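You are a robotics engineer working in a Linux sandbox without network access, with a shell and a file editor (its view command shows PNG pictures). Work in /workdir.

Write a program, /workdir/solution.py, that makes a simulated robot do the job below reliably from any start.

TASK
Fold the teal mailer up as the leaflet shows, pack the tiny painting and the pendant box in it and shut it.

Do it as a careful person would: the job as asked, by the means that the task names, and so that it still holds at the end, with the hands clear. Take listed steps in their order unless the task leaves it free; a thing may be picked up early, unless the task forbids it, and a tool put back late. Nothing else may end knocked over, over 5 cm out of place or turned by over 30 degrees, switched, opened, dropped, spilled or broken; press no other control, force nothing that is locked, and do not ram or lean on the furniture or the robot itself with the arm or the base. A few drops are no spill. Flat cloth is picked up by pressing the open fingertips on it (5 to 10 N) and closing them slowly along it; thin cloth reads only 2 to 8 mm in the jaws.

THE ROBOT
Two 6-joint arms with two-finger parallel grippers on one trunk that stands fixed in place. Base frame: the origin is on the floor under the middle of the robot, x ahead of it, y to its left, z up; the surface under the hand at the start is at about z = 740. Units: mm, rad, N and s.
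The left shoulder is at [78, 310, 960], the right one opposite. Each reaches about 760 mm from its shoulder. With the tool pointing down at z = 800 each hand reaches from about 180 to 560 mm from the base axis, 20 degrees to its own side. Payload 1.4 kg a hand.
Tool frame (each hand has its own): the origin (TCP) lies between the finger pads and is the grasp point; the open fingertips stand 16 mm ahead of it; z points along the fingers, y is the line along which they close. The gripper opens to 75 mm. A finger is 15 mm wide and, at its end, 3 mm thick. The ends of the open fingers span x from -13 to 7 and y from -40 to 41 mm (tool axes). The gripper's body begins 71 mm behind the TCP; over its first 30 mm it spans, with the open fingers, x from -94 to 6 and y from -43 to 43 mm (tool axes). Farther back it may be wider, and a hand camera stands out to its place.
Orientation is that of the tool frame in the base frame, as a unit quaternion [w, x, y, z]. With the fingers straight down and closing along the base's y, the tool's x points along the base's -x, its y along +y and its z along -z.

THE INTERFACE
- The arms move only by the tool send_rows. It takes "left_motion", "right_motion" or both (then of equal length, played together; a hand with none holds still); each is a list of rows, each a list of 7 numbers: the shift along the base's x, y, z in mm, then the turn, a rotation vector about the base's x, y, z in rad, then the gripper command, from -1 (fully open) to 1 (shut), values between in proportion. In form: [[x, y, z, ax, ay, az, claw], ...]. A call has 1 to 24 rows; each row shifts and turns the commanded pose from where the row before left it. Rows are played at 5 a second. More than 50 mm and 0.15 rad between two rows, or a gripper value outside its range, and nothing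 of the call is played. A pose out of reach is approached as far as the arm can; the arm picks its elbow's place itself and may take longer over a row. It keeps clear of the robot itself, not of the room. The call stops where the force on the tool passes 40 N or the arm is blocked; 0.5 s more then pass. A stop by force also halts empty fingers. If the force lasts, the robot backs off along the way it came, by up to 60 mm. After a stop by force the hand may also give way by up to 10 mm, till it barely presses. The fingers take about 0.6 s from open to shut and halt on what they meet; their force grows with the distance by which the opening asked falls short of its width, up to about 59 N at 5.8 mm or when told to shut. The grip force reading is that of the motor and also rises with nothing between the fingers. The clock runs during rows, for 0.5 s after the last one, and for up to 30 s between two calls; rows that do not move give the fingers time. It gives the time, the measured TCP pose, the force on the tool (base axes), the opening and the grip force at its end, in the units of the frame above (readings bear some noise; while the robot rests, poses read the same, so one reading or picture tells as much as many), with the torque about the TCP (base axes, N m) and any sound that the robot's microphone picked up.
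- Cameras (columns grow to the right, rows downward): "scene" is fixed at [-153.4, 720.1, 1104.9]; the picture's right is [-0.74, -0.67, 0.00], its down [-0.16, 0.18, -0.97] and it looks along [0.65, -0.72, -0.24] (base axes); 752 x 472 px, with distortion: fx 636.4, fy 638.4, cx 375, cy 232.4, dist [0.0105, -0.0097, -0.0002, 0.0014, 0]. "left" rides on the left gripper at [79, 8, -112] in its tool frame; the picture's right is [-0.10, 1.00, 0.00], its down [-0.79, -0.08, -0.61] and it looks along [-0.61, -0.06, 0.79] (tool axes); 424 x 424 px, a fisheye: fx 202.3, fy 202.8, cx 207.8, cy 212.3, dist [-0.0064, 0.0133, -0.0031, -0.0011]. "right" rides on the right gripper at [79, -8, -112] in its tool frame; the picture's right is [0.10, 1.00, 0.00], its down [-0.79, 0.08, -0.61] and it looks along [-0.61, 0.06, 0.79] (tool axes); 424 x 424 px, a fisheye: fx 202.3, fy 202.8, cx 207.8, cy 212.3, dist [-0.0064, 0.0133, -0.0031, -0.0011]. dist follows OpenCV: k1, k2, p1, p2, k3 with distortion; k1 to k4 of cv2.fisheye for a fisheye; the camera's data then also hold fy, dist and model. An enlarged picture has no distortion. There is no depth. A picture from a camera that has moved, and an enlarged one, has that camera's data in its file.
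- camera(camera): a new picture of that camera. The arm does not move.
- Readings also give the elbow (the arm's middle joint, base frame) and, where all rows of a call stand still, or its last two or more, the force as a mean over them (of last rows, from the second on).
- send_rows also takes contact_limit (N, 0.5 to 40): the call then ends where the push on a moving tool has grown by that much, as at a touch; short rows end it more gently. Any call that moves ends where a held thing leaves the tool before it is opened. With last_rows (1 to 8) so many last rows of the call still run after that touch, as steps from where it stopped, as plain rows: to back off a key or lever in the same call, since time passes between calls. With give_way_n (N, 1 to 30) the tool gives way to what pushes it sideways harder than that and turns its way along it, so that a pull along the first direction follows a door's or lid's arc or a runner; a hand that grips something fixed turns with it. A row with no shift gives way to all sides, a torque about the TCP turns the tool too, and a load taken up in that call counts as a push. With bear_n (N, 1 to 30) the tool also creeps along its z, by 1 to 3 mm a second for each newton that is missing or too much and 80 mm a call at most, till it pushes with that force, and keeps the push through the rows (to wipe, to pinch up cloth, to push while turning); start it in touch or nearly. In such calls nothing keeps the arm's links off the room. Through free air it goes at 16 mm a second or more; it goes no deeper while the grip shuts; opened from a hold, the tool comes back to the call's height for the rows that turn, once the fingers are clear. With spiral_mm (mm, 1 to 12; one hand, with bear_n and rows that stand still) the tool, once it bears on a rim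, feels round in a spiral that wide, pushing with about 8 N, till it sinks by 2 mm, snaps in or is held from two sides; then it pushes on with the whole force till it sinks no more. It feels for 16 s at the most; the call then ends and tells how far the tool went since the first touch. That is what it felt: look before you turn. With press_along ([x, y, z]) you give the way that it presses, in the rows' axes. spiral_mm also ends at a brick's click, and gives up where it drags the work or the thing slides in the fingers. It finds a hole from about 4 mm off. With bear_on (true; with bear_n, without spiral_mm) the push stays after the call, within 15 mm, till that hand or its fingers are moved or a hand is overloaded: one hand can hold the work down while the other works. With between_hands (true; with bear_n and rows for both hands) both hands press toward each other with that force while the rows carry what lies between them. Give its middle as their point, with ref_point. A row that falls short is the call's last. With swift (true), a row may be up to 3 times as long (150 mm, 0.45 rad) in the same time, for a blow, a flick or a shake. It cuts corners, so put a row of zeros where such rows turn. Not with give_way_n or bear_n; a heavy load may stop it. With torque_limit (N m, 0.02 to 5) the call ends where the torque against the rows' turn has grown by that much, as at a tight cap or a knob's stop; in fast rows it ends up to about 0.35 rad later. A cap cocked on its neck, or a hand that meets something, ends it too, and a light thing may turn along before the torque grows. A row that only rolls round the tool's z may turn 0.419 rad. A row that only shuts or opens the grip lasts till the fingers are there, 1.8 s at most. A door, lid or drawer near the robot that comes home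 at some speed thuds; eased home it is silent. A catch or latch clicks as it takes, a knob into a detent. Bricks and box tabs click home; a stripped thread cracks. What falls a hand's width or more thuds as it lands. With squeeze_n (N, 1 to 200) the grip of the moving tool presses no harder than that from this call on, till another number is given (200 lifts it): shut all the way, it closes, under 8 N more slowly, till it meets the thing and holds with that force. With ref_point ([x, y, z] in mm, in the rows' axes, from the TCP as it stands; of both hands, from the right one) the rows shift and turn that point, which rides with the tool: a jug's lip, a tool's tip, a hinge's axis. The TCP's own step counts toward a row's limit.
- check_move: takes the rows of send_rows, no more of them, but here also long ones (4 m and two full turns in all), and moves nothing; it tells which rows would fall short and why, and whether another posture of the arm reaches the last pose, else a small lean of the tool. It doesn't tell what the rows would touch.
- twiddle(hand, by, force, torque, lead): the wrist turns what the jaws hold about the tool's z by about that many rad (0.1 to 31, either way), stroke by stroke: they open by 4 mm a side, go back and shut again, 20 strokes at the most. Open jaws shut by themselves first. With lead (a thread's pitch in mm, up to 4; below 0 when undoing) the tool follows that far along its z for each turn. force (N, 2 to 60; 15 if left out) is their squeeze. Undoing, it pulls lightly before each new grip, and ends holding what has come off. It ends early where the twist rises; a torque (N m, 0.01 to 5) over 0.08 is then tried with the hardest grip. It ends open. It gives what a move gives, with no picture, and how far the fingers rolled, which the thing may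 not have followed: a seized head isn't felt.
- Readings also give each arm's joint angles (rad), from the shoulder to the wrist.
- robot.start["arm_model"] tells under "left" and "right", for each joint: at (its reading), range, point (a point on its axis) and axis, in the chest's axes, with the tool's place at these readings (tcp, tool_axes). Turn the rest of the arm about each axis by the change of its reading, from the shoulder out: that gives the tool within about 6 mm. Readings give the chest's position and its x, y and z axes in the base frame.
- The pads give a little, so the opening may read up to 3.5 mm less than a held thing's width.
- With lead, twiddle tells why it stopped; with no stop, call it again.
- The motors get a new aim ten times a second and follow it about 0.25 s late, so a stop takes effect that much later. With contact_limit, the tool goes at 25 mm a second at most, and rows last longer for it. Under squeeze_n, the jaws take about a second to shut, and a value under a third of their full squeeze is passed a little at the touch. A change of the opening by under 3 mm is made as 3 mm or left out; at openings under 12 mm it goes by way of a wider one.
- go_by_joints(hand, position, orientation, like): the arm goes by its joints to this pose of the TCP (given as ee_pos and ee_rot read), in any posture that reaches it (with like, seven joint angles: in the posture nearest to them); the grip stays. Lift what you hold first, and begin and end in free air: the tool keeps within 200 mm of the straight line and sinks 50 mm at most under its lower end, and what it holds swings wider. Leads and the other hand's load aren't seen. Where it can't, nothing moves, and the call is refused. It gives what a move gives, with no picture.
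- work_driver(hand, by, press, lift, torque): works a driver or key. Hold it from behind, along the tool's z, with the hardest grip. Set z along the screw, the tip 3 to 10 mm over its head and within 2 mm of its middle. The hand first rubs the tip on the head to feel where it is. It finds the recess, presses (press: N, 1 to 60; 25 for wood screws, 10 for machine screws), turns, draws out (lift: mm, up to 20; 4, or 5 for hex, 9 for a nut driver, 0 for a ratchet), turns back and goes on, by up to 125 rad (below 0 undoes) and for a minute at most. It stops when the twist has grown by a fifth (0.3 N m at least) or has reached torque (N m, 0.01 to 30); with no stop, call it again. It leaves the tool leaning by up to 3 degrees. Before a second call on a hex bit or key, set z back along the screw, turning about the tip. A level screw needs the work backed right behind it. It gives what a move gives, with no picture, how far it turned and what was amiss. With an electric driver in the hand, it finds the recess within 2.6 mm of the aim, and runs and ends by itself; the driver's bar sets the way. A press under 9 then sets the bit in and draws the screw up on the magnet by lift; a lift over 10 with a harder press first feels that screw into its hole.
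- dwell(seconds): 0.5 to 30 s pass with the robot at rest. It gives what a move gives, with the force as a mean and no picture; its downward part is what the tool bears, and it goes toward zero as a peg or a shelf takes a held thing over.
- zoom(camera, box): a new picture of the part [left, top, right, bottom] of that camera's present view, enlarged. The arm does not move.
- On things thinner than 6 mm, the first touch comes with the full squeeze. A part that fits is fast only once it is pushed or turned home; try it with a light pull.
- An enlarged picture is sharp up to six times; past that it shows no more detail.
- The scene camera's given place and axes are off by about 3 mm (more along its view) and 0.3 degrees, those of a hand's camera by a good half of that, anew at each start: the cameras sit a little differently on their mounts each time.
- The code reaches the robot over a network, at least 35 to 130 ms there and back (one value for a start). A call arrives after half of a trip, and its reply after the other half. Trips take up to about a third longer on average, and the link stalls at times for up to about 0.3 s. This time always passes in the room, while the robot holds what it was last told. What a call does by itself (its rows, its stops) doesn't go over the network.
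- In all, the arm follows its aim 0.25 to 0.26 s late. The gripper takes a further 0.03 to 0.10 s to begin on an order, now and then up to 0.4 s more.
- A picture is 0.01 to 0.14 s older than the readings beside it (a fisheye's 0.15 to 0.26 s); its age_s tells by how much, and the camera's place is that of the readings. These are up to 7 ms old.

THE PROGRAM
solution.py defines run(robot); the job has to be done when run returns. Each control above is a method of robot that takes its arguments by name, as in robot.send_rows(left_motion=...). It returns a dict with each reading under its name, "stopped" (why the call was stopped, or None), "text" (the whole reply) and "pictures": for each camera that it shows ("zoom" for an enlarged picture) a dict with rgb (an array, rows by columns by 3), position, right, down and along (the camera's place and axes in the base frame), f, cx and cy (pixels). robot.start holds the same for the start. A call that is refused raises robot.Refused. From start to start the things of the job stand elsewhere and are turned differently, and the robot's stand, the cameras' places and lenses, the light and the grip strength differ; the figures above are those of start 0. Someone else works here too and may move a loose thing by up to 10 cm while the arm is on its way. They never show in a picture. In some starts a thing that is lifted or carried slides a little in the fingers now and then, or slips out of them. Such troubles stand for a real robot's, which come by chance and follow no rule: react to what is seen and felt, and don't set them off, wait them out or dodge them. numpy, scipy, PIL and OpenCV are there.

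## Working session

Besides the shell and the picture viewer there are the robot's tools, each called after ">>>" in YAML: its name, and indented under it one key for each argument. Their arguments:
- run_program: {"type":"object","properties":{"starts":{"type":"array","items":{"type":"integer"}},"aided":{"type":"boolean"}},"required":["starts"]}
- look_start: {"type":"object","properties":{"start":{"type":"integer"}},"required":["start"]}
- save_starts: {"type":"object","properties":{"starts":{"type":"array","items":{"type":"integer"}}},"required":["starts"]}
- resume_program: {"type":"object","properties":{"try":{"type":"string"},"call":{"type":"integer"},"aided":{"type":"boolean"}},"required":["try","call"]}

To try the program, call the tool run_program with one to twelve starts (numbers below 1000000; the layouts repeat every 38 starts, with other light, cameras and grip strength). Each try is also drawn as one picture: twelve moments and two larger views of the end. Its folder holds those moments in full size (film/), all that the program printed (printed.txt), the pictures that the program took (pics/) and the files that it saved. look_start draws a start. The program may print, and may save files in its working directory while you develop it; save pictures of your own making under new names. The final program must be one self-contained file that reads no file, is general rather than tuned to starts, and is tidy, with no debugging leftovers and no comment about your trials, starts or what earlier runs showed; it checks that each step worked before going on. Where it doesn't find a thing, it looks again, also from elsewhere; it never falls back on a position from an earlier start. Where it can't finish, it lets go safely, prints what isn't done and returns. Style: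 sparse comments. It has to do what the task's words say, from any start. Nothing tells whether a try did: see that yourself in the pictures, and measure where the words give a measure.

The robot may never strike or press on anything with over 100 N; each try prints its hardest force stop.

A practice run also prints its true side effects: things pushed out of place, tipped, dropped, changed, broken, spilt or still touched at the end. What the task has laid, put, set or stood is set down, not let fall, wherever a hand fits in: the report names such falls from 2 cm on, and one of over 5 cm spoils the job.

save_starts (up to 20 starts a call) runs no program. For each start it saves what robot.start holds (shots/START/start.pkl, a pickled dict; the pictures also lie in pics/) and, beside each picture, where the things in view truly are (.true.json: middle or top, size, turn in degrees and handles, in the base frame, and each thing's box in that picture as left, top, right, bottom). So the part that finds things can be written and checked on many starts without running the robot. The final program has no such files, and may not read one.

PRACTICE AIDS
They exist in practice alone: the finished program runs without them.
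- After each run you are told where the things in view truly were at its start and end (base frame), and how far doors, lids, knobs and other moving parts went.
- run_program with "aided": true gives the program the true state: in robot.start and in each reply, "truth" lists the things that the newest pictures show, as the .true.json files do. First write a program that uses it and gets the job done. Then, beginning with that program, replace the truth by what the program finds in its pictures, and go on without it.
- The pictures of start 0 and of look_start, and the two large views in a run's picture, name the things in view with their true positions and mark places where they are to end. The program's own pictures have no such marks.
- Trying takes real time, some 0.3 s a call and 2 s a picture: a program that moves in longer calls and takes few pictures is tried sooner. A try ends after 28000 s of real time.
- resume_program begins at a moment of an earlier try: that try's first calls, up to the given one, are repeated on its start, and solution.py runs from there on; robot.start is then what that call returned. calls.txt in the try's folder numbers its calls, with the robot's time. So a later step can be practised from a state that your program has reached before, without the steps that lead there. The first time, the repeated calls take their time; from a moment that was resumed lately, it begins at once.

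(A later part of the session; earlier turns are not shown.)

```bash
cd /workdir && cat parts/10_base.py parts/20_mailer.py
```

```text
"""Fold the teal mailer, pack the painting and the pendant box in it, and shut it.

Units are mm, N, s and degrees; joint angles are in rad.
"""
from collections import namedtuple
from contextlib import suppress

import cv2
import numpy as np
from scipy import ndimage

TABLE = 740.0
X, Y, Z = np.eye(3)
NONE = np.zeros(3)


class Trouble(Exception):
    """A step did not come out as planned."""


def require(condition, complaint):
    if not condition:
        raise Trouble(complaint)


# ---------------------------------------------------------------- geometry

def vec(*values):
    return np.array(values, float)


def norm(v):
    return float(np.linalg.norm(v))


def unit(v):
    return v / norm(v)


def sin(degrees):
    return np.sin(np.radians(degrees))


def cos(degrees):
    return np.cos(np.radians(degrees))


def wrap(degrees, period=360):
    return (degrees + period / 2) % period - period / 2


def heading(degrees):
    return vec(cos(degrees), sin(degrees), 0)


def bearing(v):
    return np.degrees(np.arctan2(v[1], v[0]))


def matrix(rotation_vector):
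    return cv2.Rodrigues(np.asarray(rotation_vector, float))[0]


def rotvec(R):
    return cv2.Rodrigues(R)[0].ravel()


def quaternion(R):
    v = rotvec(R)
    return np.r_[np.cos(norm(v) / 2), np.sin(norm(v) / 2) * unit(v)].tolist()


def turn(axis, degrees):
    return matrix(np.radians(degrees) * axis)


def ramp(start, end, step):
    """Even steps from start to end, both included."""
    return np.linspace(start, end, int(np.ceil(abs(end - start) / step)) + 1)


# ---------------------------------------------------------------- arms
# The hand's place is the point midway between its fingertips. Its "horn" is the bulge of
# the gripper along the tool's -x; the camera sits on the opposite side.

JOINT_RANGE = np.array([[-2.583, 3.019], [-1.536, 2.059], [0.035, 3.054],
                        [-1.536, 1.536], [0.035, 3.107], [-2.059, 2.059]])
JOINT_STIFFNESS = vec(80, 80, 80, 10, 10, 10) * 1000
JOINT_FRICTION, LOAD_FRICTION = np.radians([0.43, 0.16, 0.15, 0.51, 0.62, 0.59]), 0.13
JOINT_SAG = np.radians([0, 0, -0.2, 0, 0, 0])
BACKLASH = np.radians([0.12, 0.07, 0.02, 0.07, 0.1, 0.12])
# An arm's errors: joint offsets, the hand's tilt, the wrist's shift and its gradient, the camera's seat.
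USUAL_ERROR = np.r_[np.radians([0, 0.2, 0.25, 0.55, 0, 0, 0, -0.8, 0]), 1, 1.3, 2.7,
                    1.5, -0.9, -4.6, 0, 1, 1.2, 2.2, 0.9, 1.5, 1.2, 0, -1.2, 0, 0, 0]
ERROR_SPREAD = np.r_[np.radians([0.2, 0.2, 0.2, 1.5, 1.5, 1.5, 0.2, 0.4, 0.05]), 5.4, 3.8, 1,
                     [0.75] * 9, [1.7] * 3, [0.0035] * 3]
UPPER_ARM, FOREARM = 264.0, np.hypot(245, 60)
WRIST_TO_TIP = vec(44, 0, 182.3)
TIP_AHEAD = 16.0
FULL_WIDTH, ANY_SQUEEZE = 75.0, 200
DOWN = np.diag([-1.0, 1, -1])
TOOL_BALLS = np.array([[0, 0, -8, 10], [-15, 0, -45, 32], [-20, 35, -100, 32], [-20, -35, -100, 32],
                       [-68, 35, -100, 32], [-68, -35, -100, 32], [-44, 0, -145, 40], [79, 0, -128, 22]])

Pose = namedtuple('Pose', 'p R width force', defaults=(0.0, NONE))


def tool(horn, azimuth=0, lean=0):
    """Fingers down with the horn toward `horn`, then the wrist leant toward `azimuth`."""
    return turn(heading(azimuth + 90), lean) @ turn(Z, horn) @ DOWN


def tool_along(fingers, horn):
    z, x = unit(fingers), -unit(horn)
    return np.stack([x, np.cross(z, x), z], 1)


def arm_base(side):
    return vec(60, 300 * side, 960)


def links(side, q):
    """Shoulder, elbow, forearm's end, wrist, fingertips and the tool's orientation."""
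    R = matrix(-side * q[0] * Z)
    shoulder = arm_base(side) + 20 * R[:, 0]
    R = R @ matrix(q[1] * Y)
    elbow = shoulder + UPPER_ARM * R[:, 2]
    R = R @ matrix((q[2] - np.pi / 2) * Y)
    end = elbow + R @ vec(245, 0, 60)
    R = R @ matrix((q[3] - np.pi / 2) * Y)
    wrist = end - 74 * R[:, 2]
    R = R @ matrix(side * (q[4] - np.pi / 2) * X) @ matrix(side * q[5] * Z) @ DOWN
    return shoulder, elbow, end, wrist, wrist + R @ WRIST_TO_TIP, R


def forward(side, q):
    return links(side, q)[-2:]


def inverse(side, p, R):
    """Joint angles for a pose and their least margin to a limit, negative if out of reach."""
    wrist = p - R @ WRIST_TO_TIP - arm_base(side)
    swing = np.arctan2(wrist[1], wrist[0])
    M = matrix(-swing * Z) @ R @ DOWN
    roll, pitch = -np.arcsin(np.clip(M[1, 2], -1, 1)), np.arctan2(M[0, 2], M[2, 2])
    N = (matrix(pitch * Y) @ matrix(roll * X)).T @ M
    out = np.hypot(wrist[0], wrist[1]) - 20 + 74 * np.sin(pitch)
    up = wrist[2] + 74 * np.cos(pitch)
    span = np.hypot(out, up)
    bend = np.arccos(np.clip((span ** 2 - UPPER_ARM ** 2 - FOREARM ** 2) / (2 * UPPER_ARM * FOREARM), -1, 1))
    q2 = np.arctan2(out, up) - np.arctan2(FOREARM * np.sin(bend), UPPER_ARM + FOREARM * np.cos(bend))
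    q3 = bend + np.arctan2(60, 245)
    q = vec(-side * swing, q2, q3, pitch + np.pi - q2 - q3, np.pi / 2 + side * roll,
            side * np.arctan2(N[1, 0], N[0, 0]))
    return q, min(np.min(q - JOINT_RANGE[:, 0]), np.min(JOINT_RANGE[:, 1] - q), (UPPER_ARM + FOREARM - span) / 100)


def torques(side, q, force):
    """The joint torques that carry the arm, and those that push the fingertips with a force."""
    def work(q):
        _, elbow, end, wrist, p, R = links(side, q)
        return vec((3.8 * elbow + 27.3 * end + 3.1 * wrist + 667 * R[:, 2])[2], force @ p)

    return (np.array([work(q + d) for d in 1e-5 * np.eye(6)]) - work(q)).T / 1e-5


def arm_balls(side, q):
    """Centres and radii of balls that cover the hand and forearm."""
    _, elbow, end, wrist, p, R = links(side, q)
    arm = [wrist, end, (2 * end + elbow) / 3, (end + 2 * elbow) / 3, elbow]
    return np.vstack([p + TOOL_BALLS[:, :3] @ R.T, arm]), np.r_[TOOL_BALLS[:, 3], [42] * 5]


def platform_gap(centres, radii):
    return np.min(np.linalg.norm(centres - np.clip(centres, (-85, -440, 815), (158, 440, 860)), axis=1) - radii)


def clearance(side, q):
    """The gap between the arm and the table or the robot's own platform."""
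    centres, radii = arm_balls(side, q)
    return min(np.min(centres[:, 2] - TABLE - radii), platform_gap(centres, radii))


def read_joints(reading, name):
    return np.delete(np.array(reading[name + '_joint angles'], float), 2)


def read_pose(reading, name):
    w, *axis = reading[name + '_ee_rot']
    R = matrix(2 * np.arctan2(norm(axis), w) * unit(vec(*axis)))
    return np.array(reading[name + '_ee_pos']) + TIP_AHEAD * R[:, 2], R


def blend(a, b, t):
    R = matrix(t * rotvec(b.R @ a.R.T)) @ a.R
    return Pose(a.p + t * (b.p - a.p), R, a.width + t * (b.width - a.width), a.force + t * (b.force - a.force))


class Arm:
    """Turns true hand poses into commands that allow for the arm's errors, friction and softness."""

    def __init__(self, name, reading):
        self.name, self.side = name, 1 if name == 'left' else -1
        self.error = USUAL_ERROR
        self.read(reading)
        self.width = self.opening
        self.rest()
        self.sent, self.adrift = read_pose(reading, name), False

    def read(self, reading):
        self.q = read_joints(reading, self.name)
        self.opening = reading[self.name + '_gripper_width']

    def rest(self):
        self.aim, self.command, self.way, self.force = self.q, self.q, np.zeros(6), NONE

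    def distortion(self):
        """The hand's tilt, and the matrix and shift that take the wrist to where it truly is."""
        mirror = vec(1, self.side, 1)
        gradient = self.error[12:21].reshape(3, 3) / 200
        shift = mirror * (self.error[9:12] - gradient @ vec(300, 200, 1000))
        return matrix(self.error[6:9] * mirror * self.side), np.eye(3) + gradient * np.outer(mirror, mirror), shift

    def place(self, q):
        tilt, stretch, shift = self.distortion()
        *_, wrist, _, R = links(self.side, q + self.error[:6])
        return stretch @ wrist + shift + tilt @ R @ WRIST_TO_TIP, tilt @ R

    def joints(self, pose):
        tilt, stretch, shift = self.distortion()
        wrist, R = np.linalg.solve(stretch, pose.p - pose.R @ WRIST_TO_TIP - shift), tilt.T @ pose.R
        q, margin = inverse(self.side, wrist + R @ WRIST_TO_TIP, R)
        return q - self.error[:6], margin

    def reach(self, pose):
        return self.joints(pose)[1]

    def link_angles(self):
        return self.q - BACKLASH * self.way

    def pose(self):
        return Pose(*self.place(self.link_angles()), self.opening)

    def goal(self):
        return Pose(*self.place(self.aim), self.width, self.force)

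    def steer(self, pose):
        """Take a pose as the next aim and give the joint command that leads there."""
        aim = self.joints(pose)[0]
        self.way = np.clip(self.way + (aim - self.aim) / np.radians(0.12), -1, 1)
        self.aim, self.width, self.force = aim, pose.width, pose.force
        weight, push = torques(self.side, aim, pose.force) / JOINT_STIFFNESS
        friction = JOINT_FRICTION + LOAD_FRICTION * np.abs(weight + push)
        command = aim + JOINT_SAG + push + self.way * (friction + BACKLASH)
        self.command = np.clip(command, JOINT_RANGE[:, 0] + 0.005, JOINT_RANGE[:, 1] - 0.005)
        return self.command, pose.width

    def trim(self):
        """In free air, take up the drift between the robot's commanded place and the sum of the rows."""
        miss = links(self.side, self.link_angles())[3] - links(self.side, self.aim)[3]
        self.sent = self.sent[0] + 0.2 * miss + 0.6 * (miss - np.clip(miss, -4, 4)), self.sent[1]

    def row(self, command, width):
        (p0, R0), (p, R) = self.sent, forward(self.side, command)
        self.sent = p, R
        shift = p - p0 - TIP_AHEAD * (R[:, 2] - R0[:, 2])
        return np.r_[shift, rotvec(R @ R0.T), np.clip(1 - 2 * width / FULL_WIDTH, -1, 1)]


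class Body:
    """Both arms, moved together."""

    def __init__(self, robot):
        self.robot = robot
        self.left, self.right = self.arms = [Arm(name, robot.start) for name in ('left', 'right')]
        self.clicks = 0

    def note(self, reply):
        for arm in self.arms:
            arm.read(reply)
        self.clicks += str(reply.get('heard', '')).count('click')

    def wait(self, seconds):
        self.note(self.robot.dwell(seconds=seconds))

    def arrive(self, arms):
        """Come to rest after a free move, and square the robot's commanded poses with the ones kept here."""
        self.wait(0.5)
        for arm in arms:
            if not arm.adrift:
                arm.trim()
                continue
            p, R = forward(arm.side, arm.command)
            with suppress(self.robot.Refused):
                self.note(self.robot.go_by_joints(hand=arm.name, position=(p - TIP_AHEAD * R[:, 2]).tolist(),
                                                  orientation=quaternion(R), like=np.insert(arm.q, 2, 0).tolist()))
                arm.sent, arm.adrift = (p, R), False

    def send(self, commands, **options):
        """Play joint commands. Gives the number of the one at which the call was stopped, if it was."""
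        rows, source = {arm: [] for arm in commands}, []
        for i, step in enumerate(zip(*commands.values())):
            step = [arm.row(*command) for arm, command in zip(commands, step)]
            parts = 1 + int(max(max(norm(row[:3]) / 49, norm(row[3:6]) / 0.148) for row in step))
            source += [i] * parts
            for arm, row in zip(commands, step):
                rows[arm] += [[*(row[:6] / parts).tolist(), float(row[6])]] * parts
        for first in range(0, len(source), 24):
            motions = {arm.name + '_motion': rows[arm][first:first + 24] for arm in rows}
            reply = self.robot.send_rows(**motions, **options)
            self.note(reply)
            for arm in commands:
                if arm.name + ' hand out of reach' in reply['text']:
                    arm.adrift = True
                    if first + 24 >= len(source):
                        arm.sent = forward(arm.side, arm.q + arm.command - arm.aim)
            stopped = reply['stopped']
            if stopped:
                for arm in self.arms:
                    arm.sent, arm.adrift = forward(arm.side, arm.q), True
                if 'left the tool' in stopped:
                    return source[min(first + int(stopped.split()[3]) - 1, len(source) - 1)]
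            if stopped or 'would meet' in reply['text']:
                for arm in self.arms:
                    arm.rest()
                raise Trouble(stopped.split(';')[0] if stopped else 'the robot is in its own way')
        return None

    def play(self, paths, **options):
        """Play one pose a row for each arm."""
        for arm, path in paths.items():
            require(min(arm.reach(pose) for pose in path) >= 0, f'the {arm.name} hand cannot reach')
        count = max(len(path) for path in paths.values())
        commands = {arm: [arm.steer(pose) for pose in path + path[-1:] * (count - len(path))]
                    for arm, path in paths.items()}
        for _ in range(4):
            stop = self.send(commands, **options)
            if stop is None:
                return
            # A stop for a slipping grip drops the commands of both arms: take them up again.
            commands = {arm: commands[arm][stop:] if arm in commands else [(arm.command, arm.width)] * (count - stop)
                        for arm in self.arms}
            count, options = count - stop, {}
        raise Trouble('the grip keeps slipping')

    def move(self, keys, step=25, rows=1, **options):
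        """Straight moves through each arm's poses, with at least `rows` rows to each."""
        paths = {arm: [arm.goal()] for arm in keys}
        for i in range(max(len(poses) for poses in keys.values())):
            legs = {arm: (paths[arm][-1], poses[min(i, len(poses) - 1)]) for arm, poses in keys.items()}
            length = max(max(norm(b.p - a.p) / step, norm(rotvec(b.R @ a.R.T)) / 0.1) for a, b in legs.values())
            count = max(rows, int(np.ceil(length)))
            for arm, (a, b) in legs.items():
                paths[arm] += [blend(a, b, (k + 1) / count) for k in range(count)]
        self.play({arm: path[1:] for arm, path in paths.items()}, **options)

    def swing(self, goals, step=35, **options):
        """Free moves by the joints, arched where the hand would otherwise sag below its ends."""
        paths = {}
        for arm, goal in goals.items():
            q0, (q1, margin) = arm.aim, arm.joints(goal)
            require(margin >= 0, f'the {arm.name} hand cannot reach')
            poses = [arm.place(q0 + t * (q1 - q0)) for t in np.linspace(0, 1, 9)]
            length = max(max(norm(b[0] - a[0]) / step, norm(rotvec(b[1] @ a[1].T)) / 0.13)
                         for a, b in zip(poses, poses[1:]))
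            times = np.linspace(0, 1, 3 + int(8 * length))[1:]
            wanted = min(clearance(arm.side, q0), clearance(arm.side, q1), 50) - 5
            for arch in np.arange(0, 0.5, 0.04):
                path = [q0 + t * (q1 - q0) - 4 * t * (1 - t) * arch * vec(0, 1, 0, 0, 0, 0) for t in times]
                if min(clearance(arm.side, q) for q in path) > wanted:
                    break
            paths[arm] = [Pose(*arm.place(q), goal.width) for q in path]
        self.play(paths, **options)
        self.arrive(goals)


# ---------------------------------------------------------------- the mailer
# Its frame lies under the middle of its base: x toward a side wall (sign +1 or -1), y toward the lid.

CARD = 3.0
Panel = namedtuple('Panel', 'parent hinge outward outline')


def arc(x, y, radius, start, end):
    return [(x + radius * cos(a), y + radius * sin(a)) for a in np.linspace(start, end, 6)]


def symmetric(half):
    return half + [(-x, y) for x, y in half[::-1] if x]


def make_panels():
    panels = {
        'base': Panel(None, NONE, NONE, symmetric([(88.3, -54), (88.3, 54)])),
        'front': Panel('base', -54 * Y, -Y, symmetric(arc(0, -113, 10.5, 90, 0) + [(85.5, -113), (85.5, -54)])),
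        'back': Panel('base', 54 * Y, Y, symmetric([(85.5, 54), (85.5, 113)])),
        'lid': Panel('back', 113 * Y, Y, symmetric([(77.5, 113), (77.5, 217.5)])),
        'tuck': Panel('lid', 217.5 * Y, Y, symmetric([(71.7, 217.5)] + arc(49.2, 248, 22.5, 0, 90)))}
    ear = [(85, 57.3), (131.7, 57.3), (134.7, 60.5), (134.7, 95.2), (110, 109.3), (85, 111)]
    end = [(154, 50.8), (211.5, 47.8), (211.5, 40), (213.8, 38), (213.8, 19), (211.5, 17)]
    wing = [(77, 114.5), (86, 117.8), (96.7, 124.3), (108.5, 134.8), (118.4, 147.6), (126.6, 161.5),
            (126.6, 194), (77, 211.6)]
    for s in (1, -1):
        for name, parent, hinge, outline in [
                ('front ear', 'front', 85, [(x, -y) for x, y in ear]),
                ('back ear', 'back', 85, ear),
                ('outer', 'base', 88.3, [(88.3, -55), (147.3, -55), (147.3, 55), (88.3, 55)]),
                ('top', ('outer', s), 147.3, [(147.3, -51), (154, -51), (154, 51), (147.3, 51)]),
                ('inner', ('top', s), 154, end + [(x, -y) for x, y in end[::-1]]),
                ('wing', 'lid', 77, wing)]:
            panels[name, s] = Panel(parent, s * hinge * X, s * X, [(s * x, y) for x, y in outline])
    return panels


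PANELS = make_panels()


class Mailer:
    """The mailer's place and the angles of its creases, by name."""

    def __init__(self, values=()):
        self.values = dict.fromkeys(['x', 'y', 'yaw', *PANELS], 0.0)
        self.values.update(values)

    def __getitem__(self, name):
        return self.values[name]

    def but(self, changes):
        return Mailer({**self.values, **changes})

    @property
    def origin(self):
        return vec(self['x'], self['y'], TABLE)

    @property
    def axes(self):
        return turn(Z, self['yaw'])

    @property
    def middle(self):
        """The middle of the flat blank."""
        return self.origin + self.axes @ (65 * Y)

    @property
    def lean(self):
        """How far the lid leans in from the upright."""
        return self['back'] + self['lid'] - 90

    def frames(self):
        """For each panel, the motion that takes it from the flat blank to the room."""
        frames = {'base': (self.axes, self.origin)}
        for name, panel in PANELS.items():
            if panel.parent:
                R0, t0 = frames[panel.parent]
                R = turn(vec(panel.outward[1], -panel.outward[0], 0), self[name])
                hinge = panel.hinge + CARD / 2 * Z
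                frames[name] = R0 @ R, R0 @ (hinge - R @ hinge) + t0
        return frames

    def spot(self, name, x, y, gap=0.0):
        R, t = self.frames()[name]
        return R @ vec(x, y, CARD / 2 - gap) + t


def rim_points(outline, spacing):
    """Points round an outline, anticlockwise, and its outward normals there."""
    corners = np.array(outline, float)
    if cv2.contourArea(corners.astype(np.float32), True) < 0:
        corners = corners[::-1]
    points, normals = [], []
    for a, b in zip(corners, np.roll(corners, -1, 0)):
        count = int(norm(b - a) / spacing) + 1
        along = unit(b - a)
        points += [(*(a + (b - a) * k / count), 0) for k in range(count)]
        normals += [(along[1], -along[0], 0)] * count
    return np.array(points), np.array(normals)


RIMS = {name: rim_points(panel.outline, 4) for name, panel in PANELS.items()}
ROUGH_RIMS = {name: rim_points(panel.outline, 30) for name, panel in PANELS.items()}


def carried_by(hinge, name):
    return name is not None and (name == hinge or carried_by(hinge, PANELS[name].parent))
```

```bash
cd /workdir && cat parts/30_vision.py parts/35_table.py parts/40_eyes.py
```

```text
# ---------------------------------------------------------------- pictures

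def camera_pose(picture):
    u, _, vt = np.linalg.svd(np.stack([picture['right'], picture['down'], picture['along']], 1))
    return np.array(picture['position'], float), u @ vt


def nudged(p, R, change):
    """A pose shifted and turned (rad) in the room's axes."""
    return p + change[:3], matrix(change[3:]) @ R


class View:
    """A picture, sorted into teal card, table and neither, with its camera."""

    def __init__(self, picture, origin, axes):
        self.origin, self.axes = origin, axes
        self.focal = vec(picture['f'], picture.get('fy', picture['f']))
        self.centre = vec(picture['cx'], picture['cy'])
        self.fisheye = picture.get('model') == 'fisheye'
        self.distortion = picture.get('dist')
        self.rgb = cv2.GaussianBlur(np.asarray(picture['rgb'], np.float32), (0, 0), 0.7)
        red, green, blue = self.rgb.transpose(2, 0, 1)
        self.signal = np.maximum(np.minimum(green, 0.65 * green + 0.35 * blue) - 0.85 * red, 0)
        self.teal = np.clip((self.signal / (green + 10) - 0.2) / 0.12, 0, 1)
        warm = (np.minimum(red - blue, 2.5 * (green - blue)) / (red + 10) - 0.12) / 0.08
        self.table = np.clip(warm, 0, 1) * np.clip((red - 45) / 45, 0, 1) * (red > 0.95 * green)
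        self.evidence = cv2.resize(self.teal - self.table, None, fx=0.5, fy=0.5, interpolation=cv2.INTER_AREA)

    def project(self, points):
        x, y, z = np.moveaxis((points - self.origin) @ self.axes, -1, 0)
        if self.fisheye:
            r = np.hypot(x, y) + 1e-9
            angle = np.minimum(np.arctan2(r, z), 1.7)
            scale = angle * np.polyval([*self.distortion[::-1], 1], angle ** 2) / r
            return np.stack([x * scale, y * scale], -1) * self.focal + self.centre
        x, y = x / np.maximum(z, 1), y / np.maximum(z, 1)
        if self.distortion is not None:
            k1, k2, p1, p2, k3 = self.distortion
            r2 = np.minimum(x * x + y * y, 2)
            scale = np.polyval([k3, k2, k1, 1], r2)
            x, y = (x * scale + 2 * p1 * x * y + p2 * (r2 + 2 * x * x),
                    y * scale + 2 * p2 * x * y + p1 * (r2 + 2 * y * y))
        return np.stack([x, y], -1) * self.focal + self.centre

    def pixel_size(self, point):
        return norm(point - self.origin) / self.focal[0]


def sample(image, pixels):
    pixels = pixels.astype(np.float32)
    return cv2.remap(image, pixels[..., 0], pixels[..., 1], cv2.INTER_LINEAR)


def fill(shape, polygons):
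    mask = np.zeros(shape, np.uint8)
    for polygon in polygons:
        cv2.fillPoly(mask, [np.rint(np.clip(polygon, -2000, 2000) * 8).astype(np.int32)], 1, shift=3)
    return mask


def faces(view, frames, rims):
    """The rim of each panel's face that is turned to the camera."""
    found = []
    for name, (R, t) in frames.items():
        level = CARD if (view.origin - t) @ R[:, 2] > CARD / 2 else 0
        found.append(rims[name][0] @ R.T + (t + level * R[:, 2]))
    return np.concatenate(found), np.cumsum([len(points) for points in found])[:-1]


def silhouette(view, frames):
    points, cuts = faces(view, frames, ROUGH_RIMS)
    return fill(view.evidence.shape, np.split(view.project(points) / 2 - 0.25, cuts))


def agreement(views, mailer):
    """The teal area that this mailer would cover in the views, less the table that it would hide."""
    frames = mailer.frames()
    return sum(cv2.sumElems(view.evidence * silhouette(view, frames))[0] * view.weight for view in views)


def search(score, values, steps, rounds):
    """Pattern search for the best score, with the steps halved after each round."""
    best = score(values)
    for scale in 0.5 ** np.arange(rounds):
        for _ in range(8):
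            before = best
            for step in np.diag(steps * scale):
                for trial in (values + step, values - step):
                    result = score(trial)
                    if result > best:
                        values, best = trial, result
                        break
            if best == before:
                break
    return best, values


def climb(views, mailer, steps, rounds=4):
    """The best agreement that the named values can give, and the mailer that gives it."""
    best, values = search(lambda values: agreement(views, mailer.but(dict(zip(steps, values)))),
                          vec(*(mailer[name] for name in steps)), vec(*steps.values()), rounds)
    return best, mailer.but(dict(zip(steps, values)))


def teal_edges(view, pixels, normals, radius):
    """How far along each normal the teal ends, and where such an end was seen at all."""
    along = np.arange(-radius - 3, radius + 8.01, 0.5)
    line = pixels[:, None] + along[:, None] * normals[:, None]
    teal, signal, table = (sample(image, line) for image in (view.teal, view.signal, view.table))
    count = len(along) - 22

    def mean(values, *shifts):
        return sum(values[:, shift:shift + count] for shift in shifts) / len(shifts)

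    inside, offsets = mean(signal, 0, 1, 2), along[6:6 + count]
    seen = ((mean(teal, 0, 1, 2) > 0.7) & (mean(teal, 11, 12, 13) < 0.3)
            & (np.maximum(mean(table, 12, 14), mean(table, 20, 22)) > 0.3))
    score = seen * (mean(signal, 4) - mean(signal, 8)) / (inside + 3) * (1 - 0.4 * np.abs(offsets) / radius)
    best, each = score.argmax(1), np.arange(len(pixels))
    profile = signal[each[:, None], best[:, None] + np.arange(2, 11)] / (inside[each, best, None] + 1e-6)
    return offsets[best] - 2.25 + 0.5 * np.clip(profile, 0, 1.1).sum(1), score[each, best] > 0.2


def outline_errors(view, frames, radius):
    """Points on the mailer's silhouette, their panels, their pixels per mm of shift, and their errors."""
    points, cuts = faces(view, frames, RIMS)
    outward = np.concatenate([RIMS[name][1] @ R.T for name, (R, _) in frames.items()])
    tangent = np.concatenate([np.cross(Z, RIMS[name][1]) @ R.T for name, (R, _) in frames.items()])
    panel = np.searchsorted(cuts, np.arange(len(points)), 'right')
    pixels = view.project(points)
    mask = fill(view.teal.shape, np.split(pixels, cuts)).astype(np.float32)
    normals = (view.project(points + tangent) - pixels)[:, ::-1] * (1, -1)
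    normals /= np.linalg.norm(normals, axis=1, keepdims=True) + 1e-9
    normals *= np.sign(np.sum((view.project(points + outward) - pixels) * normals, 1))[:, None]
    probe = sample(mask, pixels[:, None] + vec(-3, 2.5, 5)[:, None] * normals[:, None])
    keep = (probe[:, 0] > 0.9) & (probe[:, 1:].sum(1) < 0.1)
    points, panel, pixels, normals = points[keep], panel[keep], pixels[keep], normals[keep]
    if not keep.any():
        return points, panel, points, np.zeros(0)
    errors, seen = teal_edges(view, pixels, normals, radius)
    gradient = np.stack([np.sum((view.project(points + d) - pixels) * normals, 1) for d in (X, Y, Z)], 1)
    return points[seen], panel[seen], gradient[seen], errors[seen]


def align(views, mailer, spread, camera_spread, radii=(12, 8, 5, 4, 3, 3)):
    """Fit the mailer's outline to the teal edges, letting the named values and the cameras give.

    Gives the mailer, the cameras' changes, the covariance of both, and the edge points that agree.
    """
    names, start = list(spread), mailer
    homes = [(view.origin, view.axes) for view in views]
    prior = 1 / np.r_[list(spread.values()), np.tile(np.repeat(camera_spread, 3), len(views))] ** 2
    change = np.zeros(len(prior))
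    for radius in radii:
        frames = mailer.frames()
        H, g, agreeing = np.diag(prior), -prior * change, 0
        for i, view in enumerate(views):
            points, panel, gradient, errors = outline_errors(view, frames, radius)
            J = np.zeros((len(points), len(prior)))
            for k, name in enumerate(names):
                if name in ('x', 'y'):
                    J[:, k] = gradient[:, 'xy'.index(name)]
                    continue
                name = 'base' if name == 'yaw' else name
                (R, t), hinge = frames[name], PANELS[name]
                axis = Z if name == 'base' else R @ np.cross(hinge.outward, Z)
                moved = np.array([carried_by(name, other) for other in frames])[panel]
                lever = points - R @ (hinge.hinge + CARD / 2 * Z) - t
                J[:, k] = moved * np.radians(np.cross(lever, gradient) @ axis)
            first = len(names) + 6 * i
            J[:, first:first + 6] = -np.hstack([gradient, np.cross(points - view.origin, gradient)])
            weights = 1 / (1 + (4 * errors / radius) ** 2) / 2.0 ** 2
            H += J.T @ (J * weights[:, None])
            g += J.T @ (weights * errors)
            agreeing += np.sum(np.abs(errors) < 1.2)
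        change += np.linalg.solve(H, g)
        mailer = start.but({name: start[name] + d for name, d in zip(names, change)})
        shifts = change[len(names):].reshape(-1, 6)
        for view, home, shift in zip(views, homes, shifts):
            view.origin, view.axes = nudged(*home, shift)
    for view, home in zip(views, homes):
        view.origin, view.axes = home
    return mailer, shifts, np.linalg.inv(H), agreeing


def side_angles(side, *angles):
    return {(name, side): angle for name, angle in zip(('outer', 'top', 'inner'), angles)}


# The angles of the long creases are measured; the flaps are only told apart by their usual positions.
LONG_CREASES = {'front': (0, 40, 80), 'back': (0, 40, 80), 'lid': (0, 15, 30, 45, 60, 75, 90), 'tuck': (0, 55, 75, 100)}
FLAT, RAISED, SPRUNG, UPRIGHT, LATCHED = (0, 0, 0), (50, 3, 3), (52, 40, 72), (88, 5, 5), (90, 88, 92)
FLAPS = {'front ear': (0, 82), 'back ear': (0, 82), 'wing': (0, 57, 88)}
POSITIONS = ([{name: angle} for name, angles in LONG_CREASES.items() for angle in angles]
             + [{(name, side): angle} for side in (1, -1) for name, angles in FLAPS.items() for angle in angles]
             + [side_angles(side, *angles) for side in (1, -1) for angles in (FLAT, RAISED, SPRUNG, UPRIGHT, LATCHED)])


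def fit_mailer(views, guess):
    """The mailer near a guess that fits the views, and its agreement with them."""
    creases = [name for name in LONG_CREASES if guess[name]]
    _, mailer = climb(views, guess, {'x': 8, 'y': 8, 'yaw': 4, **dict.fromkeys(creases, 8)}, 3)
    spread = {'x': 20, 'y': 20, 'yaw': 10, **dict.fromkeys(creases, 12)}
    fitted = align(views, mailer, {name: spread.get(name, 3) for name in mailer.values if name != 'base'},
                   (1.0, 0.003), (8, 5, 4, 3, 3))[0]
    mailer = mailer.but({name: fitted[name] for name in spread})
    mailer = mailer.but({name: min(mailer[name], 92) for name in ('front', 'back', 'lid')})
    return agreement(views, mailer), mailer


def recognise(views, guess):
    """Fit the mailer, giving up whatever part of the guess the views speak against."""
    score, mailer = fit_mailer(views, guess)
    for _ in range(4):
        rivals = [max((mailer.but(position) for position in POSITIONS), key=lambda rival: agreement(views, rival))]
        if agreement(views, rivals[0]) < score + 500:
            rivals = []
        if score < 0.65 * sum(np.maximum(view.evidence, 0).sum() * view.weight for view in views):
            rivals += [climb(views, mailer.but({'yaw': guess['yaw'] + yaw}), {'x': 40, 'y': 40, 'yaw': 10}, 2)[1]
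                       for yaw in (-30, 0, 30)]
        best = max([fit_mailer(views, rival) for rival in rivals], key=lambda fit: fit[0], default=(score, mailer))
        if best[0] < score + 500:
            break
        score, mailer = best
    return mailer


# ---------------------------------------------------------------- the table and the goods

CELL = 4.0
GRID = np.stack(np.meshgrid(np.arange(80, 860, CELL), np.arange(-640, 640, CELL), TABLE, indexing='ij'), -1)[:, :, 0]
GOODS = {'painting': vec(76, 51, 17), 'pendant box': vec(70, 48, 18)}
Item = namedtuple('Item', 'name p yaw')


def cells(points):
    """Column and row in GRID."""
    return (points[..., 1::-1] - GRID[0, 0, 1::-1]) / CELL


def footprint(mailer):
    return fill(GRID.shape[:2], [cells(ROUGH_RIMS[name][0] @ R.T + t) for name, (R, t) in mailer.frames().items()])


def distance_to(mask):
    return ndimage.distance_transform_edt(mask == 0) * CELL


def tints(rgb):
    """Brightness, blueness and greenness."""
    red, green, blue = np.moveaxis(np.log(rgb + 8), -1, 0)
    return np.stack([np.maximum(red, blue), blue - red, green - (red + blue) / 2], -1)


def mosaic(views, height):
    """The tints of a level plane seen from above, relative to the bare table; NaN where only the robot shows."""
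    layers = []
    for view in views:
        pixels = view.project(GRID + height * Z)
        layer, bare = tints(sample(view.rgb, pixels)), sample(view.table, pixels) > 0.9
        bare &= (GRID[..., 0] > 300) & (np.abs(GRID[..., 1]) < 500)
        if bare.sum() > 200:
            layer -= np.median(layer[bare], 0)
            layer[layer[..., 0] < -1.2] = np.nan
            layers.append(layer)
    if not layers:
        raise Trouble('the table does not show')
    return np.ma.median(np.ma.masked_invalid(layers), 0).filled(np.nan)


def local_table(tint):
    """The bare table's tints round each cell, which change with the light."""
    bare = (np.abs(tint) < (0.6, 0.25, 0.12)).all(-1, keepdims=True)
    local = 0
    for _ in range(2):
        local = (ndimage.gaussian_filter(np.where(bare, tint, 0), (12, 12, 0))
                 / (ndimage.gaussian_filter(bare * 1.0, (12, 12, 0)) + 1e-3))
        bare = bare & (np.abs(tint - local)[..., 1:2] < 0.08)
    return local


def likeness(name, tint):
    """From 1 for the item's colour to -1 for the table's, given tints relative to the table."""
    bright, blue, green = np.moveaxis(np.nan_to_num(tint, nan=-9), -1, 0)
    bare = np.clip((0.13 - np.hypot(blue, 0.7 * green)) / 0.05, 0, 1)
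    if name == 'painting':
        own = np.clip((-green - 0.25) / 0.15, 0, 1) * (bright > -1.5)
    else:
        own = np.clip((blue - 0.12) / 0.05, 0, 1) * (np.abs(green) < 0.25) * (bright > -0.5)
    return own - bare * (bright > -1.0)


class Table:
    """The table's near edge, and the distance of each cell from the leaflet."""

    def __init__(self, views, blank):
        tint = mosaic(views, 0)
        profile = np.percentile(np.nan_to_num(tint[:85, np.abs(GRID[0, :, 1]) < 480, 0], nan=-1.2), 60, 1)
        self.edge = GRID[max(np.flatnonzero(profile[4:] - profile[:-4] > 0.17), default=0), 0, 0]
        odd = np.nan_to_num(np.linalg.norm((tint - local_table(tint))[..., 1:], axis=-1)) > 0.16
        odd &= (distance_to(footprint(blank)) > 10) & (GRID[..., 0] > self.edge + 20) & (np.abs(GRID[..., 1]) < 480)
        labels, count = ndimage.label(ndimage.binary_opening(odd, iterations=2))
        leaflet = np.isin(labels, np.flatnonzero(np.bincount(labels.ravel())[1:] * CELL ** 2 > 15000) + 1)
        leaflet[-1] = True
        self.room = distance_to(leaflet)

    def to_leaflet(self, points):
        return ndimage.map_coordinates(self.room, np.moveaxis(cells(points)[..., ::-1], -1, 0), order=1, mode='nearest')


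def corners(item):
    box = np.array([(x, y, z) for z in (0, 1) for x, y in ((-0.5, -0.5), (0.5, -0.5), (0.5, 0.5), (-0.5, 0.5))])
    return item.p + (box * GOODS[item.name]) @ turn(Z, item.yaw).T


def item_evidence(view, name, p):
    """From 1 where the picture is as blue as the item at p to -1 where it is as the table round it, or None."""
    ring = np.array([[radius * heading(a) for a in range(0, 360, 6) for radius in (60, 70, 80)]])
    around, tint = view.project(p + ring), tints(view.rgb)
    bare = sample(view.table, around) > 0.9
    if bare.mean() < 0.3:
        return None
    bright, blue, green = np.moveaxis(tint - np.median(sample(tint, around)[bare], 0), -1, 0)
    known = (bright > (-1.5 if name == 'painting' else -1.0)) & (green < 0.25)
    top = view.project(p + GOODS[name][2] * Z + 0.3 * ring)
    own = np.median(sample(blue * known, top))
    if own < 0.12:
        return None
    return cv2.resize(np.clip((blue - min(0.6 * own, 0.4)) / 0.06, -1, 1) * known, None, fx=2, fy=2)


def find_item(name, views, allowed):
    """The item's place among the allowed cells, or None."""
    tint = mosaic(views, GOODS[name][2])
    like = likeness(name, tint - local_table(tint))
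    score = ndimage.gaussian_filter(like, 3.5) - 0.7 * ndimage.gaussian_filter(np.maximum(like, 0), 14)
    cell = np.unravel_index(np.argmax(np.where(allowed, score, -9)), score.shape)
    p = GRID[cell]
    patches = [(view, item_evidence(view, name, p)) for view in sorted(views, key=lambda view: view.pixel_size(p))[:8]]
    patches = [(view, evidence) for view, evidence in patches if evidence is not None][:4]
    if score[cell] < 0.1 or not patches:
        return None

    def agree(values):
        points = corners(Item(name, vec(*values[:2], TABLE), values[2]))
        total = 0
        for view, evidence in patches:
            pixels = (2 * view.project(points) + 0.5).astype(np.float32)
            hull = cv2.convexHull(pixels)[:, 0]
            low, high = np.maximum(hull.min(0).astype(int) - 1, 0), np.maximum(hull.max(0).astype(int) + 2, 1)
            patch = evidence[low[1]:high[1], low[0]:high[0]]
            if patch.size:
                # A shaded side may take on the table's tint.
                top, whole = fill(patch.shape, [pixels[4:] - low]), fill(patch.shape, [hull - low])
                total += np.sum(np.where(top, patch, np.maximum(patch, 0.2 * patch)) * whole)
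        return total

    fits = [search(agree, vec(*p[:2], yaw), vec(6, 6, 12), 5) for yaw in range(0, 180, 45)]
    x, y, yaw = max(fits, key=lambda fit: fit[0])[1]
    return Item(name, vec(x, y, TABLE), wrap(yaw, 180))


Shot = namedtuple('Shot', 'picture arm q')


class Eyes:
    """The three cameras and what has been learnt about where they truly are."""

    def __init__(self, robot, body):
        self.robot, self.body = robot, body
        pictures = robot.start['pictures']
        self.scene = View(pictures['scene'], *camera_pose(pictures['scene']))
        self.first_shots = [Shot(pictures['scene'], None, None)]
        self.mounts = {}
        for arm in body.arms:
            (p, R), (origin, axes) = forward(arm.side, arm.q), camera_pose(pictures[arm.name])
            self.mounts[arm] = R.T @ (origin - p), R.T @ axes
            self.first_shots.append(Shot(pictures[arm.name], arm, arm.q))
        self.scene_error = np.zeros(6)

    def hand_shots(self):
        self.body.wait(0.5)
        return [Shot(self.robot.camera(camera=arm.name)['pictures'][arm.name], arm, arm.link_angles())
                for arm in self.body.arms]

    def scene_shot(self, point, size):
        half = size / 2 / self.scene.pixel_size(point) * vec(1, 0.63)
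        corner = np.array(self.scene.teal.shape[::-1])
        half *= min(1, *(corner / 2 / half))
        centre = np.clip(self.scene.project(point), half, corner - half)
        box = [int(value) for value in (*(centre - half), *(centre + half))]
        return Shot(self.robot.zoom(camera='scene', box=box)['pictures']['zoom'], None, None)

    def camera(self, shot):
        if shot.arm is None:
            return nudged(*camera_pose(shot.picture), self.scene_error)
        p, R = shot.arm.place(shot.q)
        origin, axes = nudged(*self.mounts[shot.arm], shot.arm.error[21:])
        return p + R @ origin, R @ axes

    def view(self, shot, point):
        view = View(shot.picture, *self.camera(shot))
        view.weight = (2 * view.pixel_size(point)) ** 2
        return view

    def find_blank(self, shots):
        views = [self.view(shot, vec(420, 0, TABLE)) for shot in shots]
        found = []
        for yaw in range(0, 360, 30):
            x, y, _ = vec(420, -30, 0) - 65 * heading(yaw + 90)
            found.append(climb(views, Mailer({'x': x, 'y': y, 'yaw': yaw}), {'x': 50, 'y': 50, 'yaw': 12}, 2))
        found.sort(key=lambda item: -item[0])
        found = [climb(views, mailer, {'x': 16, 'y': 16, 'yaw': 6}, 3) for _, mailer in found[:4]]
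        return max(found, key=lambda item: item[0])[1]

    def calibrate(self, shots, blank):
        """Find the errors of the arms and cameras, and the blank's place, from pictures of the blank.

        Gives the blank and the least number of pictures of one hand that bear the result out.
        """
        arms = self.body.arms
        scale = np.r_[30, 30, 5, np.repeat([3, 0.005], 3), ERROR_SPREAD, ERROR_SPREAD]
        x, start = np.zeros(len(scale)), blank

        def adopt(x):
            (dx, dy, dyaw), self.scene_error, *errors = np.split(x * scale, [3, 9, 9 + len(ERROR_SPREAD)])
            for arm, error in zip(arms, errors):
                arm.error = USUAL_ERROR + error
            return start.but({'x': start['x'] + dx, 'y': start['y'] + dy, 'yaw': start['yaw'] + dyaw})

        def misfit(x):
            blank = adopt(x)
            base, flat = blank.origin, blank.axes
            rows = []
            for shot, origin, axes, whiten in seen:
                p, R = self.camera(shot)
                rows.append(whiten @ np.r_[p - base - flat @ origin, rotvec(R @ (flat @ axes).T)])
            return np.array(rows)

        for radii in (28, 20, 14, 10, 7, 5, 4, 3), (12, 8, 5, 4, 3, 3), (7, 5, 4, 3, 3):
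            blank, seen = adopt(x), []
            for shot in shots:
                view = self.view(shot, blank.origin)
                _, (shift,), covariance, agreeing = align([view], blank, {}, (25, 0.08), radii)
                if agreeing > 60:
                    origin, axes = nudged(view.origin, view.axes, shift)
                    noise = 0.4 * covariance + np.diag(np.repeat([0.5, 0.002], 3) ** 2)
                    whiten = np.linalg.cholesky(np.linalg.inv(noise)).T
                    seen.append((shot, blank.axes.T @ (origin - blank.origin), blank.axes.T @ axes, whiten))
            if len(seen) < 4:
                return adopt(0 * x), 0
            rows = misfit(x)
            J = np.stack([(misfit(x + d) - rows) / 0.01 for d in 0.01 * np.eye(len(x))], -1)
            x0 = x
            for tolerance in 100, 30, 10, 6, 4, 4, 4:
                weights = 1 / (1 + np.sum((rows + J @ (x - x0)) ** 2, 1) / tolerance ** 2)
                H = np.eye(len(x)) + np.einsum('s,sri,srj->ij', weights, J, J)
                x = np.linalg.solve(H, np.einsum('s,sri,sr->i', weights, J, J @ x0 - rows))
        good = [item[0].arm for item, row in zip(seen, misfit(x)) if norm(row) < 5]
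        return adopt(x), min(good.count(arm) for arm in arms)
```

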